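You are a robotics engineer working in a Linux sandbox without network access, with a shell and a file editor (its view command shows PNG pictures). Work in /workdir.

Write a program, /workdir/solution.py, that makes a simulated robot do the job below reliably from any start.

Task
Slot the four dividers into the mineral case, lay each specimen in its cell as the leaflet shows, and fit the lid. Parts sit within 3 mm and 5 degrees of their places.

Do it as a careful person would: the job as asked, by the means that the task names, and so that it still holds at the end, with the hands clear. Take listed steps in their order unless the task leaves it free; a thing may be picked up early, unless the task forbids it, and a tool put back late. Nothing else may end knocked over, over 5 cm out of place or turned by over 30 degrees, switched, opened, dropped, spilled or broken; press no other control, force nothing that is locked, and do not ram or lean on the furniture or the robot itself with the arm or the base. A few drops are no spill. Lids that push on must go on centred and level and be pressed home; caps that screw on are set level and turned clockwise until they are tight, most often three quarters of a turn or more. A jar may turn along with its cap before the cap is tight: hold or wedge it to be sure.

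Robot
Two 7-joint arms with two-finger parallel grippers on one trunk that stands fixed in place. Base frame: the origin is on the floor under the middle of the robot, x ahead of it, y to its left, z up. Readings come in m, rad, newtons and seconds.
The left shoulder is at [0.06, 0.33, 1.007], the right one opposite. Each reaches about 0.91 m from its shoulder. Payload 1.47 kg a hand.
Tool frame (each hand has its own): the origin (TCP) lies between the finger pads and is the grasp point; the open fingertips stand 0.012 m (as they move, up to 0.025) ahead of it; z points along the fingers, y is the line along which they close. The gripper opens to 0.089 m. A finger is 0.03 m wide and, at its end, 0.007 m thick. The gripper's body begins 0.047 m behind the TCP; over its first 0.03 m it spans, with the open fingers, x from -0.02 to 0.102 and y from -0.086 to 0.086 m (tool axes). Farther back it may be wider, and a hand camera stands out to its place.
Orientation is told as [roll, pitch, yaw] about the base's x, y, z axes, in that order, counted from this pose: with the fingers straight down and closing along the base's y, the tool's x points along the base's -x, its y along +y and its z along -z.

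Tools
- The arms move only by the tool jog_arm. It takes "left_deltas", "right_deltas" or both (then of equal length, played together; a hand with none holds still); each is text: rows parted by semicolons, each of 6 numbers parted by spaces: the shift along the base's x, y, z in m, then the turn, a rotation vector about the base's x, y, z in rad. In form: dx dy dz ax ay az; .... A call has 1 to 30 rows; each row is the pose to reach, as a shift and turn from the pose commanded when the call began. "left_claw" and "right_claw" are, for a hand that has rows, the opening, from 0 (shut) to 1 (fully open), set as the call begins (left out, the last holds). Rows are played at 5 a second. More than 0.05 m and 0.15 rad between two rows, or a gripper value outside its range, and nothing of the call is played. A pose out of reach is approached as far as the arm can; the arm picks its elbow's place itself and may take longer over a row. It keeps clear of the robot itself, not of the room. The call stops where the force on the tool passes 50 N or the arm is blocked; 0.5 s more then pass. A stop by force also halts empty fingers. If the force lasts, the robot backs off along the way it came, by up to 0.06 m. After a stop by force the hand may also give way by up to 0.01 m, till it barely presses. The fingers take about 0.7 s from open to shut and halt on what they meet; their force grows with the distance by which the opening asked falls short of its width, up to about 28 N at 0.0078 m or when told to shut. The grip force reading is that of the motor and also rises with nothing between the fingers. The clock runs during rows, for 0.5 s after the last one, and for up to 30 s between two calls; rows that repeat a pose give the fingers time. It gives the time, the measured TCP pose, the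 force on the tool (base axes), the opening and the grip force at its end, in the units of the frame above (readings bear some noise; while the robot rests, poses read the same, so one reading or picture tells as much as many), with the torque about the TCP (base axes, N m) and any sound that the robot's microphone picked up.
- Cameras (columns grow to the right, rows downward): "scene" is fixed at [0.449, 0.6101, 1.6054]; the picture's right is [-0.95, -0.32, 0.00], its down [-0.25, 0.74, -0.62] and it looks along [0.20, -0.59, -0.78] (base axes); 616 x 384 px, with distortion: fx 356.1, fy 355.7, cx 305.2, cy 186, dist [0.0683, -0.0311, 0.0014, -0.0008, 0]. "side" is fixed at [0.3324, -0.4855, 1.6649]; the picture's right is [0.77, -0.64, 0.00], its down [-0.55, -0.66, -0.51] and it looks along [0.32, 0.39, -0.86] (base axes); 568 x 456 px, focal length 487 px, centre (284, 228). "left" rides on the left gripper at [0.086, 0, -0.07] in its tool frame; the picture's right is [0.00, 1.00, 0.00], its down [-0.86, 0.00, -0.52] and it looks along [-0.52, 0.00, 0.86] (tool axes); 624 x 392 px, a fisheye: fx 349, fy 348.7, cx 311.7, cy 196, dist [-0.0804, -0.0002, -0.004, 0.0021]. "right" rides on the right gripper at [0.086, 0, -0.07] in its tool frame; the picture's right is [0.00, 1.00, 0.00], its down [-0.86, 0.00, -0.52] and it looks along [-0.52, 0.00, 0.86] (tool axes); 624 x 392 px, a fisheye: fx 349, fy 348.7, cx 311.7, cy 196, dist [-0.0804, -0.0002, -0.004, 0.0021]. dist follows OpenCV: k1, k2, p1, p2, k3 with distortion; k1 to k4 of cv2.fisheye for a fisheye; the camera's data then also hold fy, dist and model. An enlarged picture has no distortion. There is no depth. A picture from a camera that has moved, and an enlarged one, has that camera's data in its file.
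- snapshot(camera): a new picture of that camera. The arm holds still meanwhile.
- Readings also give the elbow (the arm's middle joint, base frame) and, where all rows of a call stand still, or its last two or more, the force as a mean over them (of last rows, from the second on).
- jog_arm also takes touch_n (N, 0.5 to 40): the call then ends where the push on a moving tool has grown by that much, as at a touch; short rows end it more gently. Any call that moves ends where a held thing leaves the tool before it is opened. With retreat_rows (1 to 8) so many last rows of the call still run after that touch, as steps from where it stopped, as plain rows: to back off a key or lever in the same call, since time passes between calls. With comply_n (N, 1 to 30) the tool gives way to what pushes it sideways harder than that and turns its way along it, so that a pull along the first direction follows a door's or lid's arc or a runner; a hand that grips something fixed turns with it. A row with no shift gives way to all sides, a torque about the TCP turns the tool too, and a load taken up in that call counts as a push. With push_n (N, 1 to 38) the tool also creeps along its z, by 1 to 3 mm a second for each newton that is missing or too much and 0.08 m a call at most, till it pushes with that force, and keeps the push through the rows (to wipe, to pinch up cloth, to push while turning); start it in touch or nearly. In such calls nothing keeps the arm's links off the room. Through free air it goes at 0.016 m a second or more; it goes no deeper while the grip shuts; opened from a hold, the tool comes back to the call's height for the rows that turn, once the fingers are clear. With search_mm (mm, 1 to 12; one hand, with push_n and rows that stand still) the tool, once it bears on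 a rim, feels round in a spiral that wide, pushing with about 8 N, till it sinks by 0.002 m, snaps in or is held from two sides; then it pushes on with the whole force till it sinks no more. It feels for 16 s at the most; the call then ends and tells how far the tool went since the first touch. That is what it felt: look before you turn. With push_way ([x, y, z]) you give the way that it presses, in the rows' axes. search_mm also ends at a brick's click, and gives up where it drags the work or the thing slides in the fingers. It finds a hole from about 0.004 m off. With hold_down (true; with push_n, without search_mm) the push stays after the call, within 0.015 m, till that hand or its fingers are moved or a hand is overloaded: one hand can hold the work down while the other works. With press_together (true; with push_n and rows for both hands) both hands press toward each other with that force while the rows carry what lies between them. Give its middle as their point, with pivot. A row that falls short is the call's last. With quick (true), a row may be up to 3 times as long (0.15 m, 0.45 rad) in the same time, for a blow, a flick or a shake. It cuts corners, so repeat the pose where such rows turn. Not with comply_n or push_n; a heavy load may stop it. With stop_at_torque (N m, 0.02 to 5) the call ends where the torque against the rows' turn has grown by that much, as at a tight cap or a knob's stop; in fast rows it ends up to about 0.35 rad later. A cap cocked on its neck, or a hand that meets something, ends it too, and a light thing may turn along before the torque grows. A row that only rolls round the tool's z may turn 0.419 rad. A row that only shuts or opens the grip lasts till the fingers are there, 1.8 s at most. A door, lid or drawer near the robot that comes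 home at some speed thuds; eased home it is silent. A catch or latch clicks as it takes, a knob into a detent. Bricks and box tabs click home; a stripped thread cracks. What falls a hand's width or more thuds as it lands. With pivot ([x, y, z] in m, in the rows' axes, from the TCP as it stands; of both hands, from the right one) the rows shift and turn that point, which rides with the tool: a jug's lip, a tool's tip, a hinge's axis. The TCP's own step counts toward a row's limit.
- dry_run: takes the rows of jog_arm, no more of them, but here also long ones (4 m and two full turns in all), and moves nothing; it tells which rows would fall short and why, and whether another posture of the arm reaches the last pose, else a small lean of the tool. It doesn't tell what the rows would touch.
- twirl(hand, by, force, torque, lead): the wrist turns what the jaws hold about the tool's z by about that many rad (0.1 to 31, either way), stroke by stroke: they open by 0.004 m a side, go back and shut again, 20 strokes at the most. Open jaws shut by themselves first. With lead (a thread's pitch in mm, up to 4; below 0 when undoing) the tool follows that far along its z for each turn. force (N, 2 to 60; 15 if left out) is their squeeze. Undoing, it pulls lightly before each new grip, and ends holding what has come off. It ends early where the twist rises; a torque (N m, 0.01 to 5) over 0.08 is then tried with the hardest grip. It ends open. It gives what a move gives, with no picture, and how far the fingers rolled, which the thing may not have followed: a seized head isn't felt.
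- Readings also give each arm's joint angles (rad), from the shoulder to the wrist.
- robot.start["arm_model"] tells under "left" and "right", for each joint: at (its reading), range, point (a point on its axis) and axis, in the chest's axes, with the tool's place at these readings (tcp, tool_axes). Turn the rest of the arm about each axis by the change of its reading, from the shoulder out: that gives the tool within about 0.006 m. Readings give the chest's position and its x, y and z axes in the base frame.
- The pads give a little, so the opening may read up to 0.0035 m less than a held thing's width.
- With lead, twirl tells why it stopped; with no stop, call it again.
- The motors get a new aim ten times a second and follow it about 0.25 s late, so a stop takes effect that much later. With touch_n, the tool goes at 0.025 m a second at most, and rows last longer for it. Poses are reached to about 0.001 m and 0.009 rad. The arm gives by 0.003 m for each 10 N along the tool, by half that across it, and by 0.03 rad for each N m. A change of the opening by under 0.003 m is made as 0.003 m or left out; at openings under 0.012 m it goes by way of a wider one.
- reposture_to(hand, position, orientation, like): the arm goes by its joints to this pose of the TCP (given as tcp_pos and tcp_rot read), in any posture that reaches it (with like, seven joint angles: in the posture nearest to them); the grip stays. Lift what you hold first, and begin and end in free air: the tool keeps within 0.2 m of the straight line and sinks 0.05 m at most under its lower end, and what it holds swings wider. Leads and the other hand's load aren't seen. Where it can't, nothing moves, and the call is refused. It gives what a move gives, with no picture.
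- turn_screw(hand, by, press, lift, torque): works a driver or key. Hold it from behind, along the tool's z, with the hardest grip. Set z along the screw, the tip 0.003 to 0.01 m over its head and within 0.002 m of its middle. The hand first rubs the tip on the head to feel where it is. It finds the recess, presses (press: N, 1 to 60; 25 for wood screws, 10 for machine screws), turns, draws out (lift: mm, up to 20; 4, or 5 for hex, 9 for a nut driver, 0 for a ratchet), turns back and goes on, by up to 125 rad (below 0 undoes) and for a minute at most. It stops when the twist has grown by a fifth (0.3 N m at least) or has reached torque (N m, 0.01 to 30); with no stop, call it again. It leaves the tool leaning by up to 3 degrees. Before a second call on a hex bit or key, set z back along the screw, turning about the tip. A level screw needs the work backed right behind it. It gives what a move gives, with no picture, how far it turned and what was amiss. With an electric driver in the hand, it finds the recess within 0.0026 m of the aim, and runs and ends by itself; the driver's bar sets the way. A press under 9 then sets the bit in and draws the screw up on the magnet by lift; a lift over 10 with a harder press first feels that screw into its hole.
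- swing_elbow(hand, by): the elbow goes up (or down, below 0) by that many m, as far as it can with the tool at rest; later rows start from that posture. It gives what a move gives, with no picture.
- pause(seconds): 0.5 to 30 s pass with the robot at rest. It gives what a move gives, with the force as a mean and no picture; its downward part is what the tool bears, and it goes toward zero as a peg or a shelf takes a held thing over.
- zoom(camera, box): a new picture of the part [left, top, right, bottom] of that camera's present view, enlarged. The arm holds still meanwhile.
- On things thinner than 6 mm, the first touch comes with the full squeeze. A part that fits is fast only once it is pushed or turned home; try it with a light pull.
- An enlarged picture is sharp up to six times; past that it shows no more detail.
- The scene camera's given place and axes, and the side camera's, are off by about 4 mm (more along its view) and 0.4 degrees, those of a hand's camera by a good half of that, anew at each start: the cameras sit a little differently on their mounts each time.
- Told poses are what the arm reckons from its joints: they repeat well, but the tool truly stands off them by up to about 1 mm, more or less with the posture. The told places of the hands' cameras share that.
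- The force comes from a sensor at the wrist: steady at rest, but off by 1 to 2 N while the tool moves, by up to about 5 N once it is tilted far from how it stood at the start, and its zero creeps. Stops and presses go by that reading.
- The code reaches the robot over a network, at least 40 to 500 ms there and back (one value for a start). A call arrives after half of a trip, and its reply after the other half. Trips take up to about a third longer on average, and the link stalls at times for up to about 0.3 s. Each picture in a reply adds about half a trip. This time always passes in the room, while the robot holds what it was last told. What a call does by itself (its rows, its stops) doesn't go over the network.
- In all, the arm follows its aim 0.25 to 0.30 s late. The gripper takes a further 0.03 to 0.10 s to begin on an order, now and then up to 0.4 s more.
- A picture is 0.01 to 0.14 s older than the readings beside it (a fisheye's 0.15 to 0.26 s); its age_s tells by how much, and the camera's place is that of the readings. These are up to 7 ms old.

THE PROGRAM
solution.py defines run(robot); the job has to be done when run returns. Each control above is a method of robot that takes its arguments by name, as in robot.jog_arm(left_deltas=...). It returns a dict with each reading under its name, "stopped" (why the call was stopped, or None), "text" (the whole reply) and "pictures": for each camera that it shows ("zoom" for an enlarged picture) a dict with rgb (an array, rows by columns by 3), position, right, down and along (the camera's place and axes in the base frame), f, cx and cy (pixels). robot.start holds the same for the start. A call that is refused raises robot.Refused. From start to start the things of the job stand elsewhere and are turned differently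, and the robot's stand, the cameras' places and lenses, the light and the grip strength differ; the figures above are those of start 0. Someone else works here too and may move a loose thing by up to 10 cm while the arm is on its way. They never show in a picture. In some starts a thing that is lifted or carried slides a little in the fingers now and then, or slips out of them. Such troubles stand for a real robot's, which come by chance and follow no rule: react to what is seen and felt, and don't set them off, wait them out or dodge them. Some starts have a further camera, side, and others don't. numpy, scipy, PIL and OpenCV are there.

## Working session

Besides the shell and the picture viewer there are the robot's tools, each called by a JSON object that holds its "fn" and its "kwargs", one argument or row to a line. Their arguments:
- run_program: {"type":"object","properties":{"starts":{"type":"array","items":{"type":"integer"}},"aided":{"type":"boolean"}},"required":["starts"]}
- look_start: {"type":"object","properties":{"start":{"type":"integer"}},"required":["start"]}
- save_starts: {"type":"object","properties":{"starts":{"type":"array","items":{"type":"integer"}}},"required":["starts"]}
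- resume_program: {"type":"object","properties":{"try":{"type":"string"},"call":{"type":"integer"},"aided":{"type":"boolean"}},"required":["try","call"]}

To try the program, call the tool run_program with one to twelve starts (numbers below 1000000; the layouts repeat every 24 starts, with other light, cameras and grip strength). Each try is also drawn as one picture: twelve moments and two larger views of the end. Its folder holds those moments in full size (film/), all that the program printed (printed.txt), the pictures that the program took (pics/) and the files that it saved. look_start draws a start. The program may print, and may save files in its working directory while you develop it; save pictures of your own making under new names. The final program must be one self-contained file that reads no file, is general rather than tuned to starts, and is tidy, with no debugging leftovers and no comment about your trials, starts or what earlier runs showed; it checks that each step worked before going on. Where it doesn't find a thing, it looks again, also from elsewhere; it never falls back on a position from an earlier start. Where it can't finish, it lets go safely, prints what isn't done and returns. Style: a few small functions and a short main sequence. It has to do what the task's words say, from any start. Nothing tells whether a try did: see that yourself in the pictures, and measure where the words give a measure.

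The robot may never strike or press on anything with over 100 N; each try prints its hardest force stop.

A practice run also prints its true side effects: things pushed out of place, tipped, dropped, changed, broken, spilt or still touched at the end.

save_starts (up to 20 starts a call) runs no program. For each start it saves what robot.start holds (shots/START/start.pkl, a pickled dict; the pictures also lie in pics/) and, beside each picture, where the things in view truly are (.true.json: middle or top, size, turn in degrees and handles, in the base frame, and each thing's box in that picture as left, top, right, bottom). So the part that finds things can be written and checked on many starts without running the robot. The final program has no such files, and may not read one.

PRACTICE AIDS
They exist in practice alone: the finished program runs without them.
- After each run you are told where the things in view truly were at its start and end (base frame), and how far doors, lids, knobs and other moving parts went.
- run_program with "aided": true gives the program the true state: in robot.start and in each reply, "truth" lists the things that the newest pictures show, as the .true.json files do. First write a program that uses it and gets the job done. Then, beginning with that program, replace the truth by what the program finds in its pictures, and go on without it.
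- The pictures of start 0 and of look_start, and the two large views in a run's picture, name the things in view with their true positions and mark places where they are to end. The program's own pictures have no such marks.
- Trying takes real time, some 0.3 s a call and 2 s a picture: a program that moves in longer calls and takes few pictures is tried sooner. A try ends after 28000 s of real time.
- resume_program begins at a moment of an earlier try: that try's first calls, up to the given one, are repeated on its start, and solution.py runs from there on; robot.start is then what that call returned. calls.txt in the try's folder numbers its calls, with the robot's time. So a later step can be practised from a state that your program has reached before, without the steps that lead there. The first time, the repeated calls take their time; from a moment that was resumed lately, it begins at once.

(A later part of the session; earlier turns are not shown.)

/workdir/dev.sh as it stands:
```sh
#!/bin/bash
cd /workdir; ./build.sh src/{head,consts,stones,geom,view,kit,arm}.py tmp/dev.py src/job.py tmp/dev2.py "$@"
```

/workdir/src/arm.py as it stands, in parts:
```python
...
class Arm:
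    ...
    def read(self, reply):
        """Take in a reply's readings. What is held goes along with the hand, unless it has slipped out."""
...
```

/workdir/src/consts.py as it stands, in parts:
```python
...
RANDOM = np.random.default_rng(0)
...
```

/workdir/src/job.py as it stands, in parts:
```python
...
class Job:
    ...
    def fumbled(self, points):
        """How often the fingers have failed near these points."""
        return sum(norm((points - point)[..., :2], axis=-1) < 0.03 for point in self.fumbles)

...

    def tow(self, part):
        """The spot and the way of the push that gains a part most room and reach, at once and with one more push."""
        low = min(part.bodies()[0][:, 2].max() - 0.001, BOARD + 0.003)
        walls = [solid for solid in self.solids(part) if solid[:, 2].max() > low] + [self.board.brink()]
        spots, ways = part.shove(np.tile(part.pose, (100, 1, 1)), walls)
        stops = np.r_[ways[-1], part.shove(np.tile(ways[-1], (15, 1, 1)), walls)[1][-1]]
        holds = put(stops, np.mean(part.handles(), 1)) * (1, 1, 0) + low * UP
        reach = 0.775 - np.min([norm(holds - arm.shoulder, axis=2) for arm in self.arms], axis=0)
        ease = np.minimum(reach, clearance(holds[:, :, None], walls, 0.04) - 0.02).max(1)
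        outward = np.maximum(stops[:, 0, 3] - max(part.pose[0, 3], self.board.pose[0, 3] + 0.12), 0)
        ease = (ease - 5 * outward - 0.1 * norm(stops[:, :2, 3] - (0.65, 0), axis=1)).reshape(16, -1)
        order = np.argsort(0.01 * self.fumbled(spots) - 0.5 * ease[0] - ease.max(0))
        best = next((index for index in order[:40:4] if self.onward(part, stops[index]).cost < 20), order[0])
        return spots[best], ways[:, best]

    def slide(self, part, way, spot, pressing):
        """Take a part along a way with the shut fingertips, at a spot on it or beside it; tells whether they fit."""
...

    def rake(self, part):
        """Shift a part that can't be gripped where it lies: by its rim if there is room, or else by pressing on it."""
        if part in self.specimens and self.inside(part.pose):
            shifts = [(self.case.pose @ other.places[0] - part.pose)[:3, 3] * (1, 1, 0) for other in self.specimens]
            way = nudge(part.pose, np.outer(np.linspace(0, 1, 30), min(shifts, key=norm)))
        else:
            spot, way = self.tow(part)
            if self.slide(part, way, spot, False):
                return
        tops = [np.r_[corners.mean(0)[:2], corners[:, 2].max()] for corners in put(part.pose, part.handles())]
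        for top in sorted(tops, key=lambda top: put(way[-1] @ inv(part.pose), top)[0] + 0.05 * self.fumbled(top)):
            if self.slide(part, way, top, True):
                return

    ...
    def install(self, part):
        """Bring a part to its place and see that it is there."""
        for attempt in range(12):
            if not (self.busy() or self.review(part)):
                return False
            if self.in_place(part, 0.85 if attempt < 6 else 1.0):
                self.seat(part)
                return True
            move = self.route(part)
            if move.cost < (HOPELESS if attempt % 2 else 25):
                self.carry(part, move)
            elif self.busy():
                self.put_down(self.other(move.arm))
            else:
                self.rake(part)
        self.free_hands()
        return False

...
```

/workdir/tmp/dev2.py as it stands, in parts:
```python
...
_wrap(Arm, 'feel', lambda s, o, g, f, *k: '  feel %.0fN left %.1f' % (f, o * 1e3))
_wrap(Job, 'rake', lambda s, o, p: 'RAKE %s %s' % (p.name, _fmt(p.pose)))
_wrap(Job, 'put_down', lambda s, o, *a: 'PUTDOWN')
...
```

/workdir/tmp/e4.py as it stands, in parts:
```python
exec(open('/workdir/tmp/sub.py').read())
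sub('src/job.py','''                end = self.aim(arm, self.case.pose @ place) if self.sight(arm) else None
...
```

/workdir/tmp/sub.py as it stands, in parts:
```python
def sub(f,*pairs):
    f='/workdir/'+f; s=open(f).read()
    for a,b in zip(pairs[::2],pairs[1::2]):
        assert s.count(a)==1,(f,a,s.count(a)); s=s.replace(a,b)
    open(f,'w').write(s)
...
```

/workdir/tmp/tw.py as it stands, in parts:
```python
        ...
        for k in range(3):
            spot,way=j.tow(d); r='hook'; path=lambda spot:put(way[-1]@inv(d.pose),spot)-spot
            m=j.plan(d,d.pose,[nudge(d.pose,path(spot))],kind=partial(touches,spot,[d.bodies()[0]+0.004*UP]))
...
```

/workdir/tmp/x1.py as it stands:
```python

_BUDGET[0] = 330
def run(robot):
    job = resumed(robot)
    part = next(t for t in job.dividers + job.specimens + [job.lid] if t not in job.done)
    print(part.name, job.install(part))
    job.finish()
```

```bash
cd /workdir && grep -E "^(MEASURE|RAKE|TAKE|INSTALL|ROUTE)|touch_n" runs/042_start66/log.txt | sed -E 's/ w 0.0.*(\{.*\}) M \[[^]]*\]/ \1/' | cut -c1-170 | head -70
```

```text
MEASURE right short divider True [ 833.8 -263.   750.2] yaw -84.8 tilt 89.9   (2s)
ROUTE right short divider right REST [0.637 0.    0.87 ] cost 1047.7 w 24.0+12.8 take [-1.48  0.09  0.01] hold [-0.    0.    0.79] (0s)
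   c10 t609 r 18 [ 0.8405 -0.3655  0.778 ] [-0.15  0.34 -0.05] err [-0.1 -0.2 19.7] [ 2. -2.  0.] F [-1.1, 0.2, 0.4] {'touch_n': 2.5} SHORT ["stopped in row 4 (right hand
   c11 t610 r 17 [ 0.8405 -0.3655  0.778 ] [-0.15  0.34 -0.05] err [-0.1 -0.1 19.5] [ 2. -2.  0.] F [-0.8, 0.3, 0.3] {'touch_n': 2.5} SHORT ["stopped in row 3 (right hand
   c12 t611 r 16 [ 0.8405 -0.3655  0.778 ] [-0.15  0.34 -0.05] err [ 0.1 -0.1 19.3] [ 2. -2.  0.] F [-1.2, 0.3, 0.7] {'touch_n': 2.5} SHORT ["stopped in row 3 (right hand
RAKE right short divider [ 833.8 -263.   750.2] yaw -84.8 tilt 89.9 (16s)
MEASURE right short divider True [ 833.9 -263.3  750.3] yaw -84.9 tilt 90.0   (2s)
ROUTE right short divider right REST [0.637 0.    0.87 ] cost 1048.3 w 24.0+14.1 take [-1.48  0.09  0.01] hold [ 0.   -0.    0.79] (0s)
   c23 t660 r 18 [ 0.8386 -0.3645  0.7785] [-0.    0.41 -0.01] err [ 0.  -0.1 18.2] [-4. -0.  3.] F [-0.9, 0.2, -0.2] {'touch_n': 2.5} SHORT ["stopped in row 4 (right han
   c24 t661 r 16 [ 0.8386 -0.3645  0.7785] [-0.    0.41 -0.01] err [ 0.1 -0.1 17.7] [-4. -0.  3.] F [-1.3, 0.2, 0.3] {'touch_n': 2.5} SHORT ["stopped in row 4 (right hand
   c25 t662 r 15 [ 0.8386 -0.3645  0.7785] [-0.    0.41 -0.01] err [ 0.  -0.1 17.4] [-4. -0.  3.] F [-1.2, 0.3, 0.1] {'touch_n': 2.5} SHORT ["stopped in row 4 (right hand
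RAKE right short divider [ 833.9 -263.3  750.3] yaw -84.9 tilt 90.0 (16s)
MEASURE right short divider True [ 833.7 -263.1  750. ] yaw -84.9 tilt 90.2   (2s)
ROUTE right short divider right REST [0.637 0.    0.87 ] cost 1048.9 w 24.0+15.5 take [1.66 0.09 0.01] hold [-3.14 -0.    0.79] (0s)
   c36 t712 r 18 [ 0.8398 -0.366   0.778 ] [-0.12  0.35 -0.06] err [-0.3 -0.4 19.6] [-0.  2. -2.] F [-0.6, 0.1, 0.0] {'touch_n': 2.5} SHORT ["stopped in row 4 (right hand
   c37 t714 r 17 [ 0.8398 -0.366   0.778 ] [-0.12  0.35 -0.06] err [-0.2 -0.2 19.2] [-0.  2. -2.] F [-0.8, 0.1, 0.1] {'touch_n': 2.5} SHORT ["stopped in row 4 (right hand
   c38 t715 r 16 [ 0.8398 -0.366   0.778 ] [-0.12  0.35 -0.06] err [-0.1 -0.2 18.9] [-0.  2. -2.] F [-1.0, 0.1, 0.1] {'touch_n': 2.5} SHORT ["stopped in row 3 (right hand
RAKE right short divider [ 833.7 -263.1  750. ] yaw -84.9 tilt 90.2 (17s)
MEASURE right short divider True [ 833.8 -263.1  750.3] yaw -85.0 tilt 90.1   (2s)
ROUTE right short divider right REST [0.637 0.    0.87 ] cost 1048.4 w 24.0+16.0 take [1.66 0.09 0.01] hold [3.14 0.   0.79] (0s)
   c49 t769 r 18 [ 0.8357 -0.1614  0.7782] [0.18 0.36 0.07] err [-0.4  0.2 -0.1] [ 1. -0.  3.] F [-0.6, 0.4, 0.0] {'touch_n': 2.5}  
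   c50 t772 r 16 [ 0.8387 -0.2071  0.7782] [0.18 0.36 0.07] err [-1.2 11.4  0.9] [ 1. -0.  2.] F [-0.5, -0.1, 0.7] {'touch_n': 3} SHORT ["stopped in row 14 (right hand): 
RAKE right short divider [ 832.5 -290.5  750.3] yaw -86.8 tilt 90.1 (17s)
MEASURE right short divider True [ 834.9 -283.5  750. ] yaw -84.7 tilt 90.0   (2s)
ROUTE right short divider right REST [0.637 0.    0.87 ] cost 1045.9 w 24.0+15.0 take [1.66 0.09 0.01] hold [-3.14 -0.    0.79] (0s)
   c61 t826 r 18 [ 0.8353 -0.1811  0.7781] [0.32 0.35 0.14] err [ 0.3  0.4 -0.1] [-1.  1. -0.] F [0.1, 0.7, -0.4] {'touch_n': 2.5}  
   c62 t829 r 16 [ 0.8408 -0.2622  0.7781] [0.32 0.35 0.14] err [-0.9 31.2  0.8] [ 2. -0. -0.] F [-0.5, 0.6, 1.5] {'touch_n': 3} SHORT ["stopped in row 12 (right hand): t
RAKE right short divider [ 834.7 -332.3  750. ] yaw -86.8 tilt 90.0 (16s)
MEASURE right short divider True [ 832.4 -317.7  749.9] yaw -86.8 tilt 89.9   (2s)
ROUTE right short divider right REST [0.637 0.    0.87 ] cost 1041.3 w 24.0+16.0 take [1.63 0.09 0.01] hold [-3.14 -0.    0.79] (0s)
   c73 t884 r 18 [ 0.8426 -0.2164  0.7777] [0.05 0.33 0.05] err [-0.1  0.  -0.4] [-4.  1.  1.] F [-0.4, 0.2, 0.0] {'touch_n': 2.5}  
   c74 t886 r 16 [ 0.8446 -0.2638  0.7776] [0.05 0.33 0.05] err [-0.7 17.2  1.1] [-3.  1. -2.] F [-1.3, 0.0, 2.4] {'touch_n': 3} SHORT ["stopped in row 9 (right hand): th
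RAKE right short divider [ 831.5 -346.1  749.9] yaw -88.1 tilt 89.9 (17s)
MEASURE right short divider True [ 833.6 -334.7  750.1] yaw -87.5 tilt 90.0   (2s)
ROUTE right short divider right REST [0.637 0.    0.87 ] cost 1042.2 w 24.0+15.5 take [-1.53  0.09  0.  ] hold [ 0.   -0.    0.79] (0s)
   c85 t934 r 22 [ 0.8575 -0.4114  0.7784] [0.01 0.45 0.02] err [ 0.3  0.3 24.2] [ 3. -3. -4.] F [-1.9, 0.1, 1.2] {'touch_n': 2.5} SHORT ["stopped in row 3 (right hand): 
   c86 t935 r 21 [ 0.8575 -0.4114  0.7784] [0.01 0.45 0.02] err [-0.5  0.5 23.7] [ 3. -3. -4.] F [-0.8, 0.0, 0.6] {'touch_n': 2.5} SHORT ["stopped in row 3 (right hand): 
   c87 t937 r 21 [ 0.8575 -0.4114  0.7784] [0.01 0.45 0.02] err [-0.6  0.8 23.3] [ 4. -1. -4.] F [-1.0, -0.1, 0.4] {'touch_n': 2.5} SHORT ["stopped in row 3 (right hand):
RAKE right short divider [ 833.6 -334.7  750.1] yaw -87.5 tilt 90.0 (14s)
MEASURE right short divider True [ 833.7 -334.9  750.1] yaw -87.6 tilt 90.0   (2s)
ROUTE right short divider right REST [0.637 0.    0.87 ] cost 1042.7 w 24.0+11.0 take [1.61 0.09 0.  ] hold [-3.14 -0.    0.79] (0s)
   c98 t986 r 22 [ 0.8577 -0.4045  0.7787] [ 0.08  0.44 -0.05] err [-0.2  0.4 22.5] [ 2. -9.  3.] F [-0.4, 0.2, 0.5] {'touch_n': 2.5} SHORT ["stopped in row 4 (right hand
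   c99 t987 r 20 [ 0.8577 -0.4045  0.7787] [ 0.08  0.44 -0.05] err [-0.5  0.3 22.7] [4. 2. 4.] F [-1.5, 0.2, 0.6] {'touch_n': 2.5} SHORT ["stopped in row 3 (right hand): 
   c100 t988 r 20 [ 0.8577 -0.4045  0.7787] [ 0.08  0.44 -0.05] err [-0.7  0.4 22.2] [2. 2. 3.] F [-1.2, 0.2, 0.2] {'touch_n': 2.5} SHORT ["stopped in row 4 (right hand):
RAKE right short divider [ 833.7 -334.9  750.1] yaw -87.6 tilt 90.0 (15s)
MEASURE right short divider True [ 833.7 -335.   749.9] yaw -87.5 tilt 90.0   (2s)
ROUTE right short divider right REST [0.637 0.    0.87 ] cost 1042.4 w 24.0+14.8 take [-1.53  0.09  0.  ] hold [-0.    0.    0.79] (0s)
   c111 t1043 r 18 [ 0.8371 -0.2312  0.7779] [0.63 0.29 0.23] err [ 0.1 -0.2  0.3] [2. 3. 1.] F [-0.1, 0.6, 0.0] {'touch_n': 2.5}  
   c112 t1046 r 16 [ 0.8384 -0.2842  0.778 ] [0.63 0.29 0.23] err [-0.5 35.   1. ] [1. 3. 1.] F [0.4, 0.9, 1.4] {'touch_n': 3} SHORT ["stopped in row 8 (right hand): the 
RAKE right short divider [ 831.7 -366.6  749.9] yaw -89.2 tilt 90.0 (17s)
MEASURE right short divider True [ 834.  -345.2  750. ] yaw -87.6 tilt 90.2   (2s)
ROUTE right short divider right REST [0.637 0.    0.87 ] cost 1043.0 w 24.0+15.2 take [-1.53  0.09  0.  ] hold [-0.    0.    0.79] (0s)
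   c124 t1101 r 22 [ 0.8587 -0.4322  0.7781] [ 2.    0.41 -0.1 ] err [ 0.5 -0.2 24.2] [ 0. -4. -4.] F [-0.5, -0.1, 0.1] {'touch_n': 2.5} SHORT ["stopped in row 2 (right h
   c125 t1102 r 21 [ 0.8587 -0.4322  0.7781] [ 2.    0.41 -0.1 ] err [-0.9 -0.3 23.6] [-0. -1.  0.] F [-0.9, -0.1, 0.1] {'touch_n': 2.5} SHORT ["stopped in row 4 (right h
   c126 t1104 r 20 [ 0.8587 -0.4322  0.7781] [ 2.    0.41 -0.1 ] err [ 0.1  0.1 23.7] [-0. -1.  0.] F [-0.9, -0.3, 0.3] {'touch_n': 2.5} SHORT ["stopped in row 3 (right h
RAKE right short divider [ 834.  -345.2  750. ] yaw -87.6 tilt 90.2 (16s)
MEASURE right short divider True [ 834.  -345.2  749.8] yaw -87.6 tilt 90.1   (2s)
ROUTE right short divider right REST [0.637 0.    0.87 ] cost 1042.7 w 24.0+15.6 take [-1.53  0.09  0.  ] hold [ 0.   -0.    0.79] (0s)
   c137 t1158 r 18 [ 0.8576 -0.4171  0.7782] [ 0.05  0.45 -0.03] err [-0.2 -0.2 21.3] [-1.  1.  1.] F [-0.9, 0.3, 0.6] {'touch_n': 2.5} SHORT ["stopped in row 2 (right ha
   c138 t1159 r 17 [ 0.8576 -0.4171  0.7782] [ 0.05  0.45 -0.03] err [-0.4 -0.3 20.9] [-1.  1.  1.] F [-1.0, 0.0, 0.5] {'touch_n': 2.5} SHORT ["stopped in row 3 (right ha
   c139 t1160 r 17 [ 0.8576 -0.4171  0.7782] [ 0.05  0.45 -0.03] err [-0.2 -0.4 20.9] [-1.  1.  1.] F [-0.5, -0.1, 0.4] {'touch_n': 2.5} SHORT ["stopped in row 4 (right h
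RAKE right short divider [ 834.  -345.2  749.8] yaw -87.6 tilt 90.1 (18s)
MEASURE right short divider True [ 834.  -345.2  750. ] yaw -87.6 tilt 90.1   (2s)
ROUTE right short divider right REST [0.637 0.    0.87 ] cost 1043.0 w 24.0+11.4 take [1.61 0.09 0.  ] hold [-3.14 -0.    0.79] (0s)
   c149 t1206 r 20 [ 0.8576 -0.3823  0.7783] [-2.02  0.39  0.14] err [ 0.2 -0.2 21.5] [-4.  1. -6.] F [-0.7, 0.6, 0.5] {'touch_n': 2.5} SHORT ["stopped in row 3 (right ha
   c150 t1208 r 19 [ 0.8576 -0.3823  0.7783] [-2.02  0.39  0.14] err [-0.  -0.3 21.4] [-3.  2. -4.] F [-0.5, 0.4, 0.3] {'touch_n': 2.5} SHORT ["stopped in row 3 (right ha
   c151 t1209 r 19 [ 0.8576 -0.3823  0.7783] [-2.02  0.39  0.14] err [-0.  -0.4 21.2] [-3.  1. -5.] F [-0.6, 0.4, 0.1] {'touch_n': 2.5} SHORT ["stopped in row 3 (right ha
RAKE right short divider [ 834.  -345.2  750. ] yaw -87.6 tilt 90.1 (18s)
INSTALL right short divider False call 152 t 1212 (224s)
```

```bash
cd /workdir && python3 - <<'E'
exec(open('/workdir/tmp/sub.py').read())
sub('src/job.py','''    def tow(self, part):''','''    def tow(self, part, attempt):''',
'''        order = np.argsort(0.01 * self.fumbled(spots) - 0.5 * ease[0] - ease.max(0))
''','''        order = np.argsort(RANDOM.normal(0, 0.001 * attempt, len(spots)) - 0.5 * ease[0] - ease.max(0))
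''','def rake(self, part):','def rake(self, part, attempt):','''            spot, way = self.tow(part)
            if self.slide(part, way, spot, False):''','''            spot, way = self.tow(part, attempt)
            if not self.fumbled(spot) and self.slide(part, way, spot, False):''','self.rake(part)','self.rake(part, attempt)',
'axis=-1) < 0.03 for point in self.fumbles)','axis=-1) < 0.04 for point in self.fumbles)')
sub('tmp/dev2.py',"lambda s, o, p: 'RAKE","lambda s, o, p, n: 'RAKE")
sub('tmp/tw.py','j.tow(d)','j.tow(d,k)')
E
awk 'length>120' src/*.py; python3 tmp/mkres.py 037_start66:194 && ./dev.sh tmp/res.py tmp/x1.py
```

```text
/workdir/runs/037_start66/state_0058.pk 563.0 ['near long divider', 'left short divider', 'far long divider']
```

{"fn": "resume_program", "kwargs": {
  "try": "037_start66",
  "call": 194
}}

```text
start 66: the program ran to its end; ended at 1254 s after 156 calls; force stops 0; side effects: none; picture: runs/043_start66/film.png
truly, at the start (base frame, m): mineral case middle [0.674, 0.005, 0.767], turned -90.0 degrees; long divider middle [0.55, 0.27, 0.76], turned -90.0 degrees; short divider middle [0.77, -0.26, 0.76], turned -90.0 degrees; long divider middle [0.59, 0.27, 0.76], turned -90.0 degrees; short divider middle [0.81, -0.26, 0.76], turned -90.0 degrees; jasper specimen middle [0.734, -0.397, 0.755], turned 17.0 degrees; malachite specimen middle [0.564, -0.185, 0.759], turned -63.0 degrees; quartz specimen middle [0.701, -0.259, 0.759], turned -107.0 degrees; sodalite specimen middle [0.571, -0.358, 0.759], turned -154.0 degrees; sulphur specimen middle [0.66, -0.407, 0.751], turned 54.0 degrees; amethyst specimen middle [0.643, -0.341, 0.759], turned -139.0 degrees; rhodonite specimen middle [0.563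, -0.26, 0.759], turned -104.0 degrees; obsidian specimen middle [0.642, -0.201, 0.759], turned 152.0 degrees; calcite specimen middle [0.632, -0.26, 0.759], turned -107.0 degrees; glazed case lid middle [0.73, 0.275, 0.764], turned -90.0 degrees; blue craft board middle [0.685, 0.005, 0.748], turned -90.0 degrees
truly, at the end (base frame, m): mineral case middle [0.671, 0.006, 0.767], turned -90.0 degrees; long divider middle [0.642, 0.006, 0.768], turned -90.0 degrees; short divider middle [0.672, 0.04, 0.768], turned 180.0 degrees; long divider middle [0.702, 0.006, 0.768], turned -90.0 degrees; short divider middle [0.828, -0.205, 0.75], turned -108.0 degrees; jasper specimen middle [0.734, -0.397, 0.755], turned 15.0 degrees; malachite specimen middle [0.56, -0.185, 0.759], turned -63.0 degrees; quartz specimen middle [0.697, -0.26, 0.759], turned -107.0 degrees; sodalite specimen middle [0.566, -0.358, 0.759], turned -155.0 degrees; sulphur specimen middle [0.66, -0.407, 0.751], turned 54.0 degrees; amethyst specimen middle [0.639, -0.342, 0.759], turned -139.0 degrees; rhodonite specimen middle [0.559, -0.26, 0.759], turned -104.0 degrees; obsidian specimen middle [0.637, -0.201, 0.759], turned 152.0 degrees; calcite specimen middle [0.628, -0.26, 0.759], turned -107.0 degrees; glazed case lid middle [0.729, 0.274, 0.764], turned -90.0 degrees
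right short divider False
```

```bash
cd /workdir && grep -E "^(MEASURE|RAKE|TAKE|INSTALL)|touch_n': (3|10)\}" runs/043_start66/log.txt | sed -E 's/ w 0.0.*(\{.*\}) M \[[^]]*\]/ \1/' | cut -c1-170 | head -60
```

```text
MEASURE right short divider True [ 833.8 -263.   750.2] yaw -84.8 tilt 89.9   (2s)
RAKE right short divider [ 833.8 -263.   750.2] yaw -84.8 tilt 89.9 (17s)
MEASURE right short divider True [ 833.5 -263.1  750. ] yaw -84.9 tilt 90.3   (2s)
   c24 t669 r 16 [ 0.8388 -0.1418  0.7795] [0.03 0.38 0.05] err [ -2.4 -27.8  -0.4] [-0. -4. -2.] F [-0.4, 1.0, 0.5] {'push_n': 5, 'push_way': [0, 0, -1], 'touch_n': 10} 
RAKE right short divider [ 834.5 -233.3  750. ] yaw -86.8 tilt 90.3 (18s)
MEASURE right short divider True [ 837.8 -243.8  750.1] yaw -84.7 tilt 90.1   (2s)
RAKE right short divider [ 837.8 -243.8  750.1] yaw -84.7 tilt 90.1 (18s)
MEASURE right short divider True [ 837.6 -243.6  749.8] yaw -84.8 tilt 90.1   (2s)
   c49 t784 r 16 [ 0.8273 -0.1353  0.7792] [0.45 0.32 0.19] err [ 1.7 -1.5 -0.1] [ 1. -6. -2.] F [0.1, -1.6, 5.1] {'push_n': 5, 'push_way': [0, 0, -1], 'touch_n': 10}  
RAKE right short divider [ 834.7 -222.4  749.8] yaw -84.2 tilt 90.1 (18s)
MEASURE right short divider True [ 832.1 -209.7  749.8] yaw -84.6 tilt 90.2   (2s)
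   c62 t848 r 16 [ 0.7992 -0.2617  0.7789] [-2.66  0.28  0.16] err [ 0.7 -0.7 -4.1] [ 1. -3. -0.] F [-0.2, -1.5, 5.3] {'push_n': 5, 'push_way': [0, 0, -1], 'touch_n': 10}
RAKE right short divider [ 830.4 -206.6  749.8] yaw -103.0 tilt 90.2 (19s)
MEASURE right short divider True [ 825.8 -208.6  750.1] yaw -89.6 tilt 90.2   (2s)
   c74 t906 r 16 [ 0.7853 -0.2652  0.7753] [1.62 0.22 0.01] err [ 1.6 -1.8 -3.8] [  1. -11.  -1.] F [1.7, -1.3, 5.0] {'push_n': 5, 'push_way': [0, 0, -1], 'touch_n': 10} 
RAKE right short divider [ 824.5 -205.7  750.1] yaw -107.1 tilt 90.2 (18s)
MEASURE right short divider True [ 825.2 -208.2  749.8] yaw -90.5 tilt 90.1   (2s)
   c85 t964 r 16 [ 0.7857 -0.2589  0.779 ] [-2.49  0.24  0.18] err [ 1.5 -1.8 -4.3] [-4. -7. -3.] F [1.8, -1.6, 5.3] {'push_n': 5, 'push_way': [0, 0, -1], 'touch_n': 10} 
RAKE right short divider [ 823.7 -205.1  749.8] yaw -109.2 tilt 90.1 (19s)
MEASURE right short divider True [ 825.1 -207.9  750.3] yaw -94.0 tilt 90.2   (2s)
   c97 t1029 r 16 [ 0.787  -0.2649  0.7755] [-1.41  0.19  0.03] err [ 1.6 -1.6 -0.4] [ -3. -10.   2.] F [0.2, -1.4, 4.8] {'push_n': 5, 'push_way': [0, 0, -1], 'touch_n': 
RAKE right short divider [ 823.3 -205.1  750.3] yaw -107.8 tilt 90.2 (18s)
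MEASURE right short divider True [ 822.4 -206.2  750.1] yaw -104.5 tilt 90.2   (2s)
TAKE right short divider False width 40.0 (24.0) (0s)
MEASURE right short divider True [ 825.4 -206.7  750.2] yaw -103.4 tilt 90.0   (2s)
   c124 t1136 r 16 [ 0.8427 -0.1375  0.7787] [0.33 0.38 0.17] err [ 0.4 -0.2  0.3] [ 1. -2. -3.] F [-1.0, -0.2, 5.1] {'push_n': 5, 'push_way': [0, 0, -1], 'touch_n': 10} 
RAKE right short divider [ 825.4 -206.7  750.2] yaw -103.4 tilt 90.0 (17s)
MEASURE right short divider True [ 824.3 -206.4  749.9] yaw -103.3 tilt 90.2   (2s)
   c137 t1206 r 16 [ 0.7933 -0.2686  0.7751] [1.62 0.17 0.01] err [ 1.9 -1.2  0.6] [-1. -7. -2.] F [0.6, -1.3, 4.8] {'push_n': 5, 'push_way': [0, 0, -1], 'touch_n': 10}  
RAKE right short divider [ 822.7 -205.   749.9] yaw -108.2 tilt 90.2 (21s)
MEASURE right short divider True [ 822.3 -204.9  749.9] yaw -107.5 tilt 90.2   (2s)
TAKE right short divider False width 34.8 (24.0) (0s)
INSTALL right short divider False call 152 t 1248 (223s)
```

```bash
cd /workdir && grep -n -B9 "^TAKE" runs/043_start66/log.txt | cut -c1-260; grep -E "^(RAKE|MEASURE)|touch_n': 2.5" runs/043_start66/log.txt | cut -c1-120 | head -24
```

```text
155-   c107 t1067 r 60 [ 0.7948 -0.2871  0.8242] [-1.82  0.11  0.09] err [-0.5 -0.1  0. ] [-2.  1.  4.] F [0.0, 0.2, -0.2] w 0.0395 0.1 q [ 0.1  1.1 -0.2  0.8  0.3  1.1  1.7]  M [-0.05, 0.0, 0.0]  
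156-   c108 look 28 take_rightsho
157-  refine right short divider [ 822.5 -206.5  750.3] yaw -104.7 tilt 90.2 support 1.00 d [ 0.1 -0.3  0.2] [-0.1  0.  -0. ] (0s)
158-   c109 t1068 r 2 [ 0.7961 -0.2865  0.8147] [-1.82  0.11  0.08] err [ 0.2  0.4 -0.4] [-0.  0.  4.] F [0.0, 0.1, 0.2] w 0.0395 0.1 q [ 0.1  1.1 -0.2  0.8  0.3  1.1  1.7]  M [-0.04, 0.01, 0.01]  
159-   c110 t1072 r 15 [ 0.8005 -0.2831  0.775 ] [-1.82  0.11  0.08] err [-0.3 -0.1  0.2] [ 0.  1. -3.] F [0.1, 0.2, 0.0] w 0.0395 0.0 q [ 0.1  1.2 -0.2  0.8  0.3  1.1  1.8] {'touch_n': 3.0} M [-0.05, 0.02, 0.01]  
160-  feel 3N left 0.3 (0s)
161-   c111 t1074 r 2 [ 0.8004 -0.2831  0.7751] [-1.82  0.11  0.08] err [0.4 0.1 1.5] [-0. -1. -3.] F [0.7, 0.3, 2.5] w 0.0 23.3 q [ 0.1  1.2 -0.2  0.8  0.3  1.1  1.8]  M [-0.05, 0.04, 0.01]  
162-   c112 t1075 r 2 [ 0.8005 -0.2831  0.7755] [-1.82  0.11  0.08] err [-0.2  0.4 -0.6] [-0. -1. -2.] F [-0.1, -0.1, -0.1] w 0.04 0.0 q [ 0.1  1.2 -0.2  0.8  0.3  1.1  1.8]  M [0.0, -0.03, 0.01]  
163-   c113 t1078 r 10 [ 0.795  -0.2872  0.8248] [-1.82  0.11  0.08] err [ 0.1 -0.3 -0. ] [-0. -1. -1.] F [0.1, 0.3, -0.4] w 0.04 0.0 q [ 0.1  1.1 -0.2  0.8  0.3  1.2  1.7]  M [-0.06, 0.01, 0.01]  
164:TAKE right short divider False width 40.0 (24.0) (0s)
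--
211-   c146 t1238 r 21 [ 0.7922 -0.2866  0.8237] [-1.87  0.09  0.11] err [-0.7  0.4  0.1] [ 5.  3. -1.] F [0.5, 0.2, 0.0] w 0.034 0.1 q [ 0.1  1.1 -0.2  0.8  0.3  1.2  1.8]  M [-0.04, 0.08, 0.02]  
212-   c147 look 38 take_rightsho
213-  refine right short divider [ 822.5 -205.2  750.5] yaw -107.6 tilt 90.2 support 1.00 d [ 0.2 -0.3  0.7] [-0.1  0.  -0. ] (0s)
214-   c148 t1240 r 2 [ 0.7933 -0.2856  0.8147] [-1.87  0.09  0.11] err [0.1 0.2 0.6] [-2.  1. -1.] F [0.2, -0.2, -0.2] w 0.034 0.1 q [ 0.1  1.1 -0.2  0.8  0.3  1.2  1.8]  M [0.02, 0.04, 0.01]  
215-   c149 t1243 r 15 [ 0.797  -0.2811  0.7751] [-1.87  0.09  0.11] err [-0.2  0.3 -0.4] [-2.  3. -2.] F [0.3, 0.0, -0.3] w 0.034 0.0 q [ 0.1  1.2 -0.2  0.7  0.3  1.1  1.8] {'touch_n': 3.0} M [-0.01, 0.05, 0.01]  
216-  feel 3N left 0.6 (0s)
217-   c150 t1244 r 2 [ 0.797  -0.2811  0.775 ] [-1.87  0.09  0.11] err [0.2 0.5 2. ] [-2.  0. -1.] F [0.2, 0.8, 2.3] w 0.0 21.7 q [ 0.1  1.2 -0.2  0.7  0.3  1.1  1.8]  M [-0.04, 0.08, 0.03] SHORT ['stopped in row 2 (right hand): the held thing left the tool; 
218-   c151 t1245 r 2 [ 0.797  -0.2809  0.7755] [-1.87  0.09  0.11] err [0.2 0.3 1.4] [-1.  0. -0.] F [0.4, -0.2, 0.0] w 0.0348 0.0 q [ 0.1  1.2 -0.2  0.7  0.3  1.1  1.8]  M [0.0, 0.07, 0.02]  
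219-   c152 t1248 r 10 [ 0.7924 -0.2864  0.8253] [-1.87  0.09  0.11] err [-0.  -0.1  0.9] [-1.  0. -0.] F [0.2, 0.1, -0.4] w 0.0348 0.1 q [ 0.1  1.1 -0.2  0.8  0.3  1.2  1.8]  M [-0.03, 0.02, 0.01]  
220:TAKE right short divider False width 34.8 (24.0) (0s)
MEASURE right short divider True [ 833.8 -263.   750.2] yaw -84.8 tilt 89.9   (2s)
   c10 t609 r 18 [ 0.8429 -0.3652  0.778 ] [-0.03  0.34 -0.02] err [ 0.1  0.4 20.1] [-0.  2.  3.] F [-0.7, 0.2, 0.7] w 0
   c11 t611 r 17 [ 0.8429 -0.3652  0.778 ] [-0.03  0.34 -0.02] err [ 0.3  0.4 19.8] [-0.  2.  3.] F [-0.8, 0.1, 0.7] w 0
   c12 t612 r 17 [ 0.8429 -0.3652  0.778 ] [-0.03  0.34 -0.02] err [ 0.1  0.5 19.3] [-0.  2.  3.] F [-0.9, -0.1, 0.7] w 
RAKE right short divider [ 833.8 -263.   750.2] yaw -84.8 tilt 89.9 (17s)
MEASURE right short divider True [ 833.5 -263.1  750. ] yaw -84.9 tilt 90.3   (2s)
   c23 t666 r 38 [ 0.8333 -0.1917  0.7551] [0.03 0.38 0.05] err [ 0.2 -0.4 24.1] [ 2.  0. -2.] F [-0.7, 0.4, 0.4] w 0.0 
RAKE right short divider [ 834.5 -233.3  750. ] yaw -86.8 tilt 90.3 (18s)
MEASURE right short divider True [ 837.8 -243.8  750.1] yaw -84.7 tilt 90.1   (2s)
   c35 t721 r 38 [ 0.8483 -0.314   0.7551] [0.08 0.36 0.01] err [ 0.6 -0.2 44.9] [-2.  0.  0.] F [-0.7, 0.3, 0.4] w 0.0 
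   c36 t722 r 37 [ 0.8483 -0.314   0.7551] [0.08 0.36 0.01] err [ 0.5 -0.2 44.6] [-2.  0.  0.] F [-0.4, 0.3, 0.2] w 0.0 
   c37 t724 r 36 [ 0.8483 -0.314   0.7551] [0.08 0.36 0.01] err [ 0.5 -0.2 44. ] [-2.  0.  0.] F [-0.8, 0.4, 0.3] w 0.0 
RAKE right short divider [ 837.8 -243.8  750.1] yaw -84.7 tilt 90.1 (18s)
MEASURE right short divider True [ 837.6 -243.6  749.8] yaw -84.8 tilt 90.1   (2s)
   c48 t780 r 38 [ 0.8331 -0.1704  0.7549] [0.45 0.32 0.19] err [ 0.5 -0.3 24.2] [ 3.  1. -0.] F [-0.4, 0.4, 0.8] w 0.0 
RAKE right short divider [ 834.7 -222.4  749.8] yaw -84.2 tilt 90.1 (18s)
MEASURE right short divider True [ 832.1 -209.7  749.8] yaw -84.6 tilt 90.2   (2s)
   c61 t844 r 38 [ 0.8386 -0.2733  0.7545] [-2.66  0.28  0.17] err [-0.1  0.3 24.3] [-2. -2.  2.] F [-0.5, 0.7, 0.8] w 0
RAKE right short divider [ 830.4 -206.6  749.8] yaw -103.0 tilt 90.2 (19s)
MEASURE right short divider True [ 825.8 -208.6  750.1] yaw -89.6 tilt 90.2   (2s)
   c73 t903 r 38 [ 0.8217 -0.2787  0.7521] [1.62 0.22 0.01] err [-0.1 -0.1 23.5] [0. 1. 4.] F [-0.4, 0.1, 0.5] w 0.0 22.
RAKE right short divider [ 824.5 -205.7  750.1] yaw -107.1 tilt 90.2 (18s)
MEASURE right short divider True [ 825.2 -208.2  749.8] yaw -90.5 tilt 90.1   (2s)
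   c84 t960 r 37 [ 0.8243 -0.2743  0.7542] [-2.49  0.24  0.18] err [-0.  -0.5 24.4] [-2. -0. -2.] F [-0.4, 0.4, 0.4] w 0
```

```bash
cd /workdir && for f in runs/0[2-4]*/log.txt; do awk -v f=$f '/^ROUTE.* w 24\.0\+/ {r=$0} /^TAKE.*divider.*\(24\.0\)/ {match(r,/cost [0-9.]+/); c=substr(r,RSTART,RLENGTH); match(r,/take \[[^]]*\]/); print f, c, substr(r,RSTART,RLENGTH), $5, $7}' $f; done | cut -c6-120
```

```text
023_start21/log.txt cost 4.9 take [1.47 0.08 0.05] True 24.0
023_start21/log.txt cost 10.7 take [-1.55  0.   -0.  ] True 24.0
023_start22/log.txt cost 17.2 take [0.4  0.19 0.06] True 24.0
023_start23/log.txt cost 19.4 take [1.57 0.26 0.  ] False 28.1
023_start23/log.txt cost 13.1 take [1.57 0.04 0.  ] True 23.9
023_start24/log.txt cost 3.7 take [ 1.96  0.   -0.32] True 24.0
023_start25/log.txt cost 14.8 take [-2.5  -0.01 -0.  ] True 23.9
023_start27/log.txt cost 4.3 take [ 1.73 -0.   -0.27] True 24.0
024_start28/log.txt cost 14.7 take [ 1.56  0.13 -0.  ] False 37.9
024_start28/log.txt cost 14.5 take [1.61 0.   0.  ] False 32.9
024_start28/log.txt cost 19.0 take [ 1.61  0.   -0.  ] False 33.6
024_start28/log.txt cost 17.2 take [ 1.61  0.   -0.  ] False 32.9
024_start28/log.txt cost 18.6 take [1.61 0.   0.  ] False 33.6
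024_start28/log.txt cost 18.5 take [ 1.61 -0.   -0.  ] False 32.9
024_start28/log.txt cost 18.6 take [ 1.63  0.   -0.  ] False 37.9
024_start28/log.txt cost 18.7 take [ 1.66 -0.   -0.  ] False 38.9
024_start28/log.txt cost 17.7 take [ 1.62 -0.   -0.  ] True 24.0
024_start31/log.txt cost 17.8 take [0.27 0.   0.  ] True 24.0
024_start32/log.txt cost 6.7 take [ 1.44  0.12 -0.13] True 24.1
024_start34/log.txt cost 3.7 take [ 1.59 -0.    0.24] True 24.0
026_start34/log.txt cost 23.2 take [1.57 0.   0.24] True 24.0
027_start64/log.txt cost 11.3 take [-0.92  0.07 -0.18] True 23.9
027_start64/log.txt cost 4.1 take [ 0. -0. -0.] True 23.9
030_start30/log.txt cost 19.7 take [-1.85  0.17  0.21] False 30.0
030_start30/log.txt cost 11.3 take [-1.87  0.17  0.19] True 23.5
030_start30/log.txt cost 3.6 take [-0.46  0.15  0.01] True 24.1
031_start30/log.txt cost 10.8 take [-1.89  0.16  0.2 ] True 24.1
031_start30/log.txt cost 8.6 take [-0.01  0.12  0.01] True 24.1
032_start35/log.txt cost 9.3 take [ 1.6   0.05 -0.08] True 24.1
032_start43/log.txt cost 5.8 take [-1.54 -0.    0.12] True 24.0
034_start43/log.txt   True 24.0
034_start43/log.txt cost 10.6 take [ 1.59 -0.   -0.  ] True 24.0
037_start61/log.txt cost 23.7 take [ 1.61 -0.26 -0.01] False 27.6
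037_start61/log.txt cost 23.1 take [ 1.61 -0.26 -0.01] False 28.8
037_start61/log.txt cost 15.8 take [-1.49  0.   -0.  ] False 33.2
037_start61/log.txt cost 16.0 take [-1.49  0.    0.  ] False 34.1
037_start61/log.txt cost 16.9 take [-1.49 -0.    0.  ] False 33.5
037_start61/log.txt cost 16.3 take [-1.49  0.   -0.  ] False 33.2
037_start61/log.txt cost 16.0 take [-1.49 -0.    0.01] False 35.3
037_start61/log.txt cost 15.8 take [-1.49  0.    0.  ] False 34.7
037_start61/log.txt cost 16.1 take [-1.49 -0.    0.  ] False 31.3
037_start61/log.txt cost 15.9 take [-1.49  0.    0.  ] False 34.7
037_start61/log.txt cost 16.0 take [-1.49 -0.    0.  ] False 33.2
037_start61/log.txt cost 16.2 take [-1.49 -0.    0.  ] False 30.4
037_start61/log.txt cost 16.2 take [-1.49  0.    0.  ] False 31.6
037_start61/log.txt cost 15.6 take [-1.49  0.    0.  ] False 34.1
037_start61/log.txt cost 15.5 take [-1.49  0.   -0.  ] False 33.2
037_start61/log.txt cost 16.2 take [-1.49  0.    0.  ] True 23.9
037_start66/log.txt cost 10.8 take [-1.03 -0.    0.  ] True 24.0
038_start61/log.txt cost 18.9 take [ 1.49 -0.   -0.  ] True 23.9
043_start66/log.txt cost 22.4 take [-1.82  0.11  0.09] False 40.0
043_start66/log.txt cost 27.2 take [-1.87  0.09  0.11] False 34.8
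```

```bash
cd /workdir; ls; wc -l src/*.py; cat build.sh dev.sh
```

```text
build.sh
dev.sh
old
pics
runs
shots
solution.py
src
start0
tmp
  197 src/arm.py
   18 src/consts.py
  106 src/geom.py
   18 src/head.py
  531 src/job.py
  396 src/kit.py
   40 src/stones.py
  210 src/view.py
 1516 total
#!/bin/bash
cd /workdir; cat "$@" > solution.py; python3 -c "import ast;ast.parse(open('solution.py').read())"
#!/bin/bash
cd /workdir; ./build.sh src/{head,consts,stones,geom,view,kit,arm}.py tmp/dev.py src/job.py tmp/dev2.py "$@"
```

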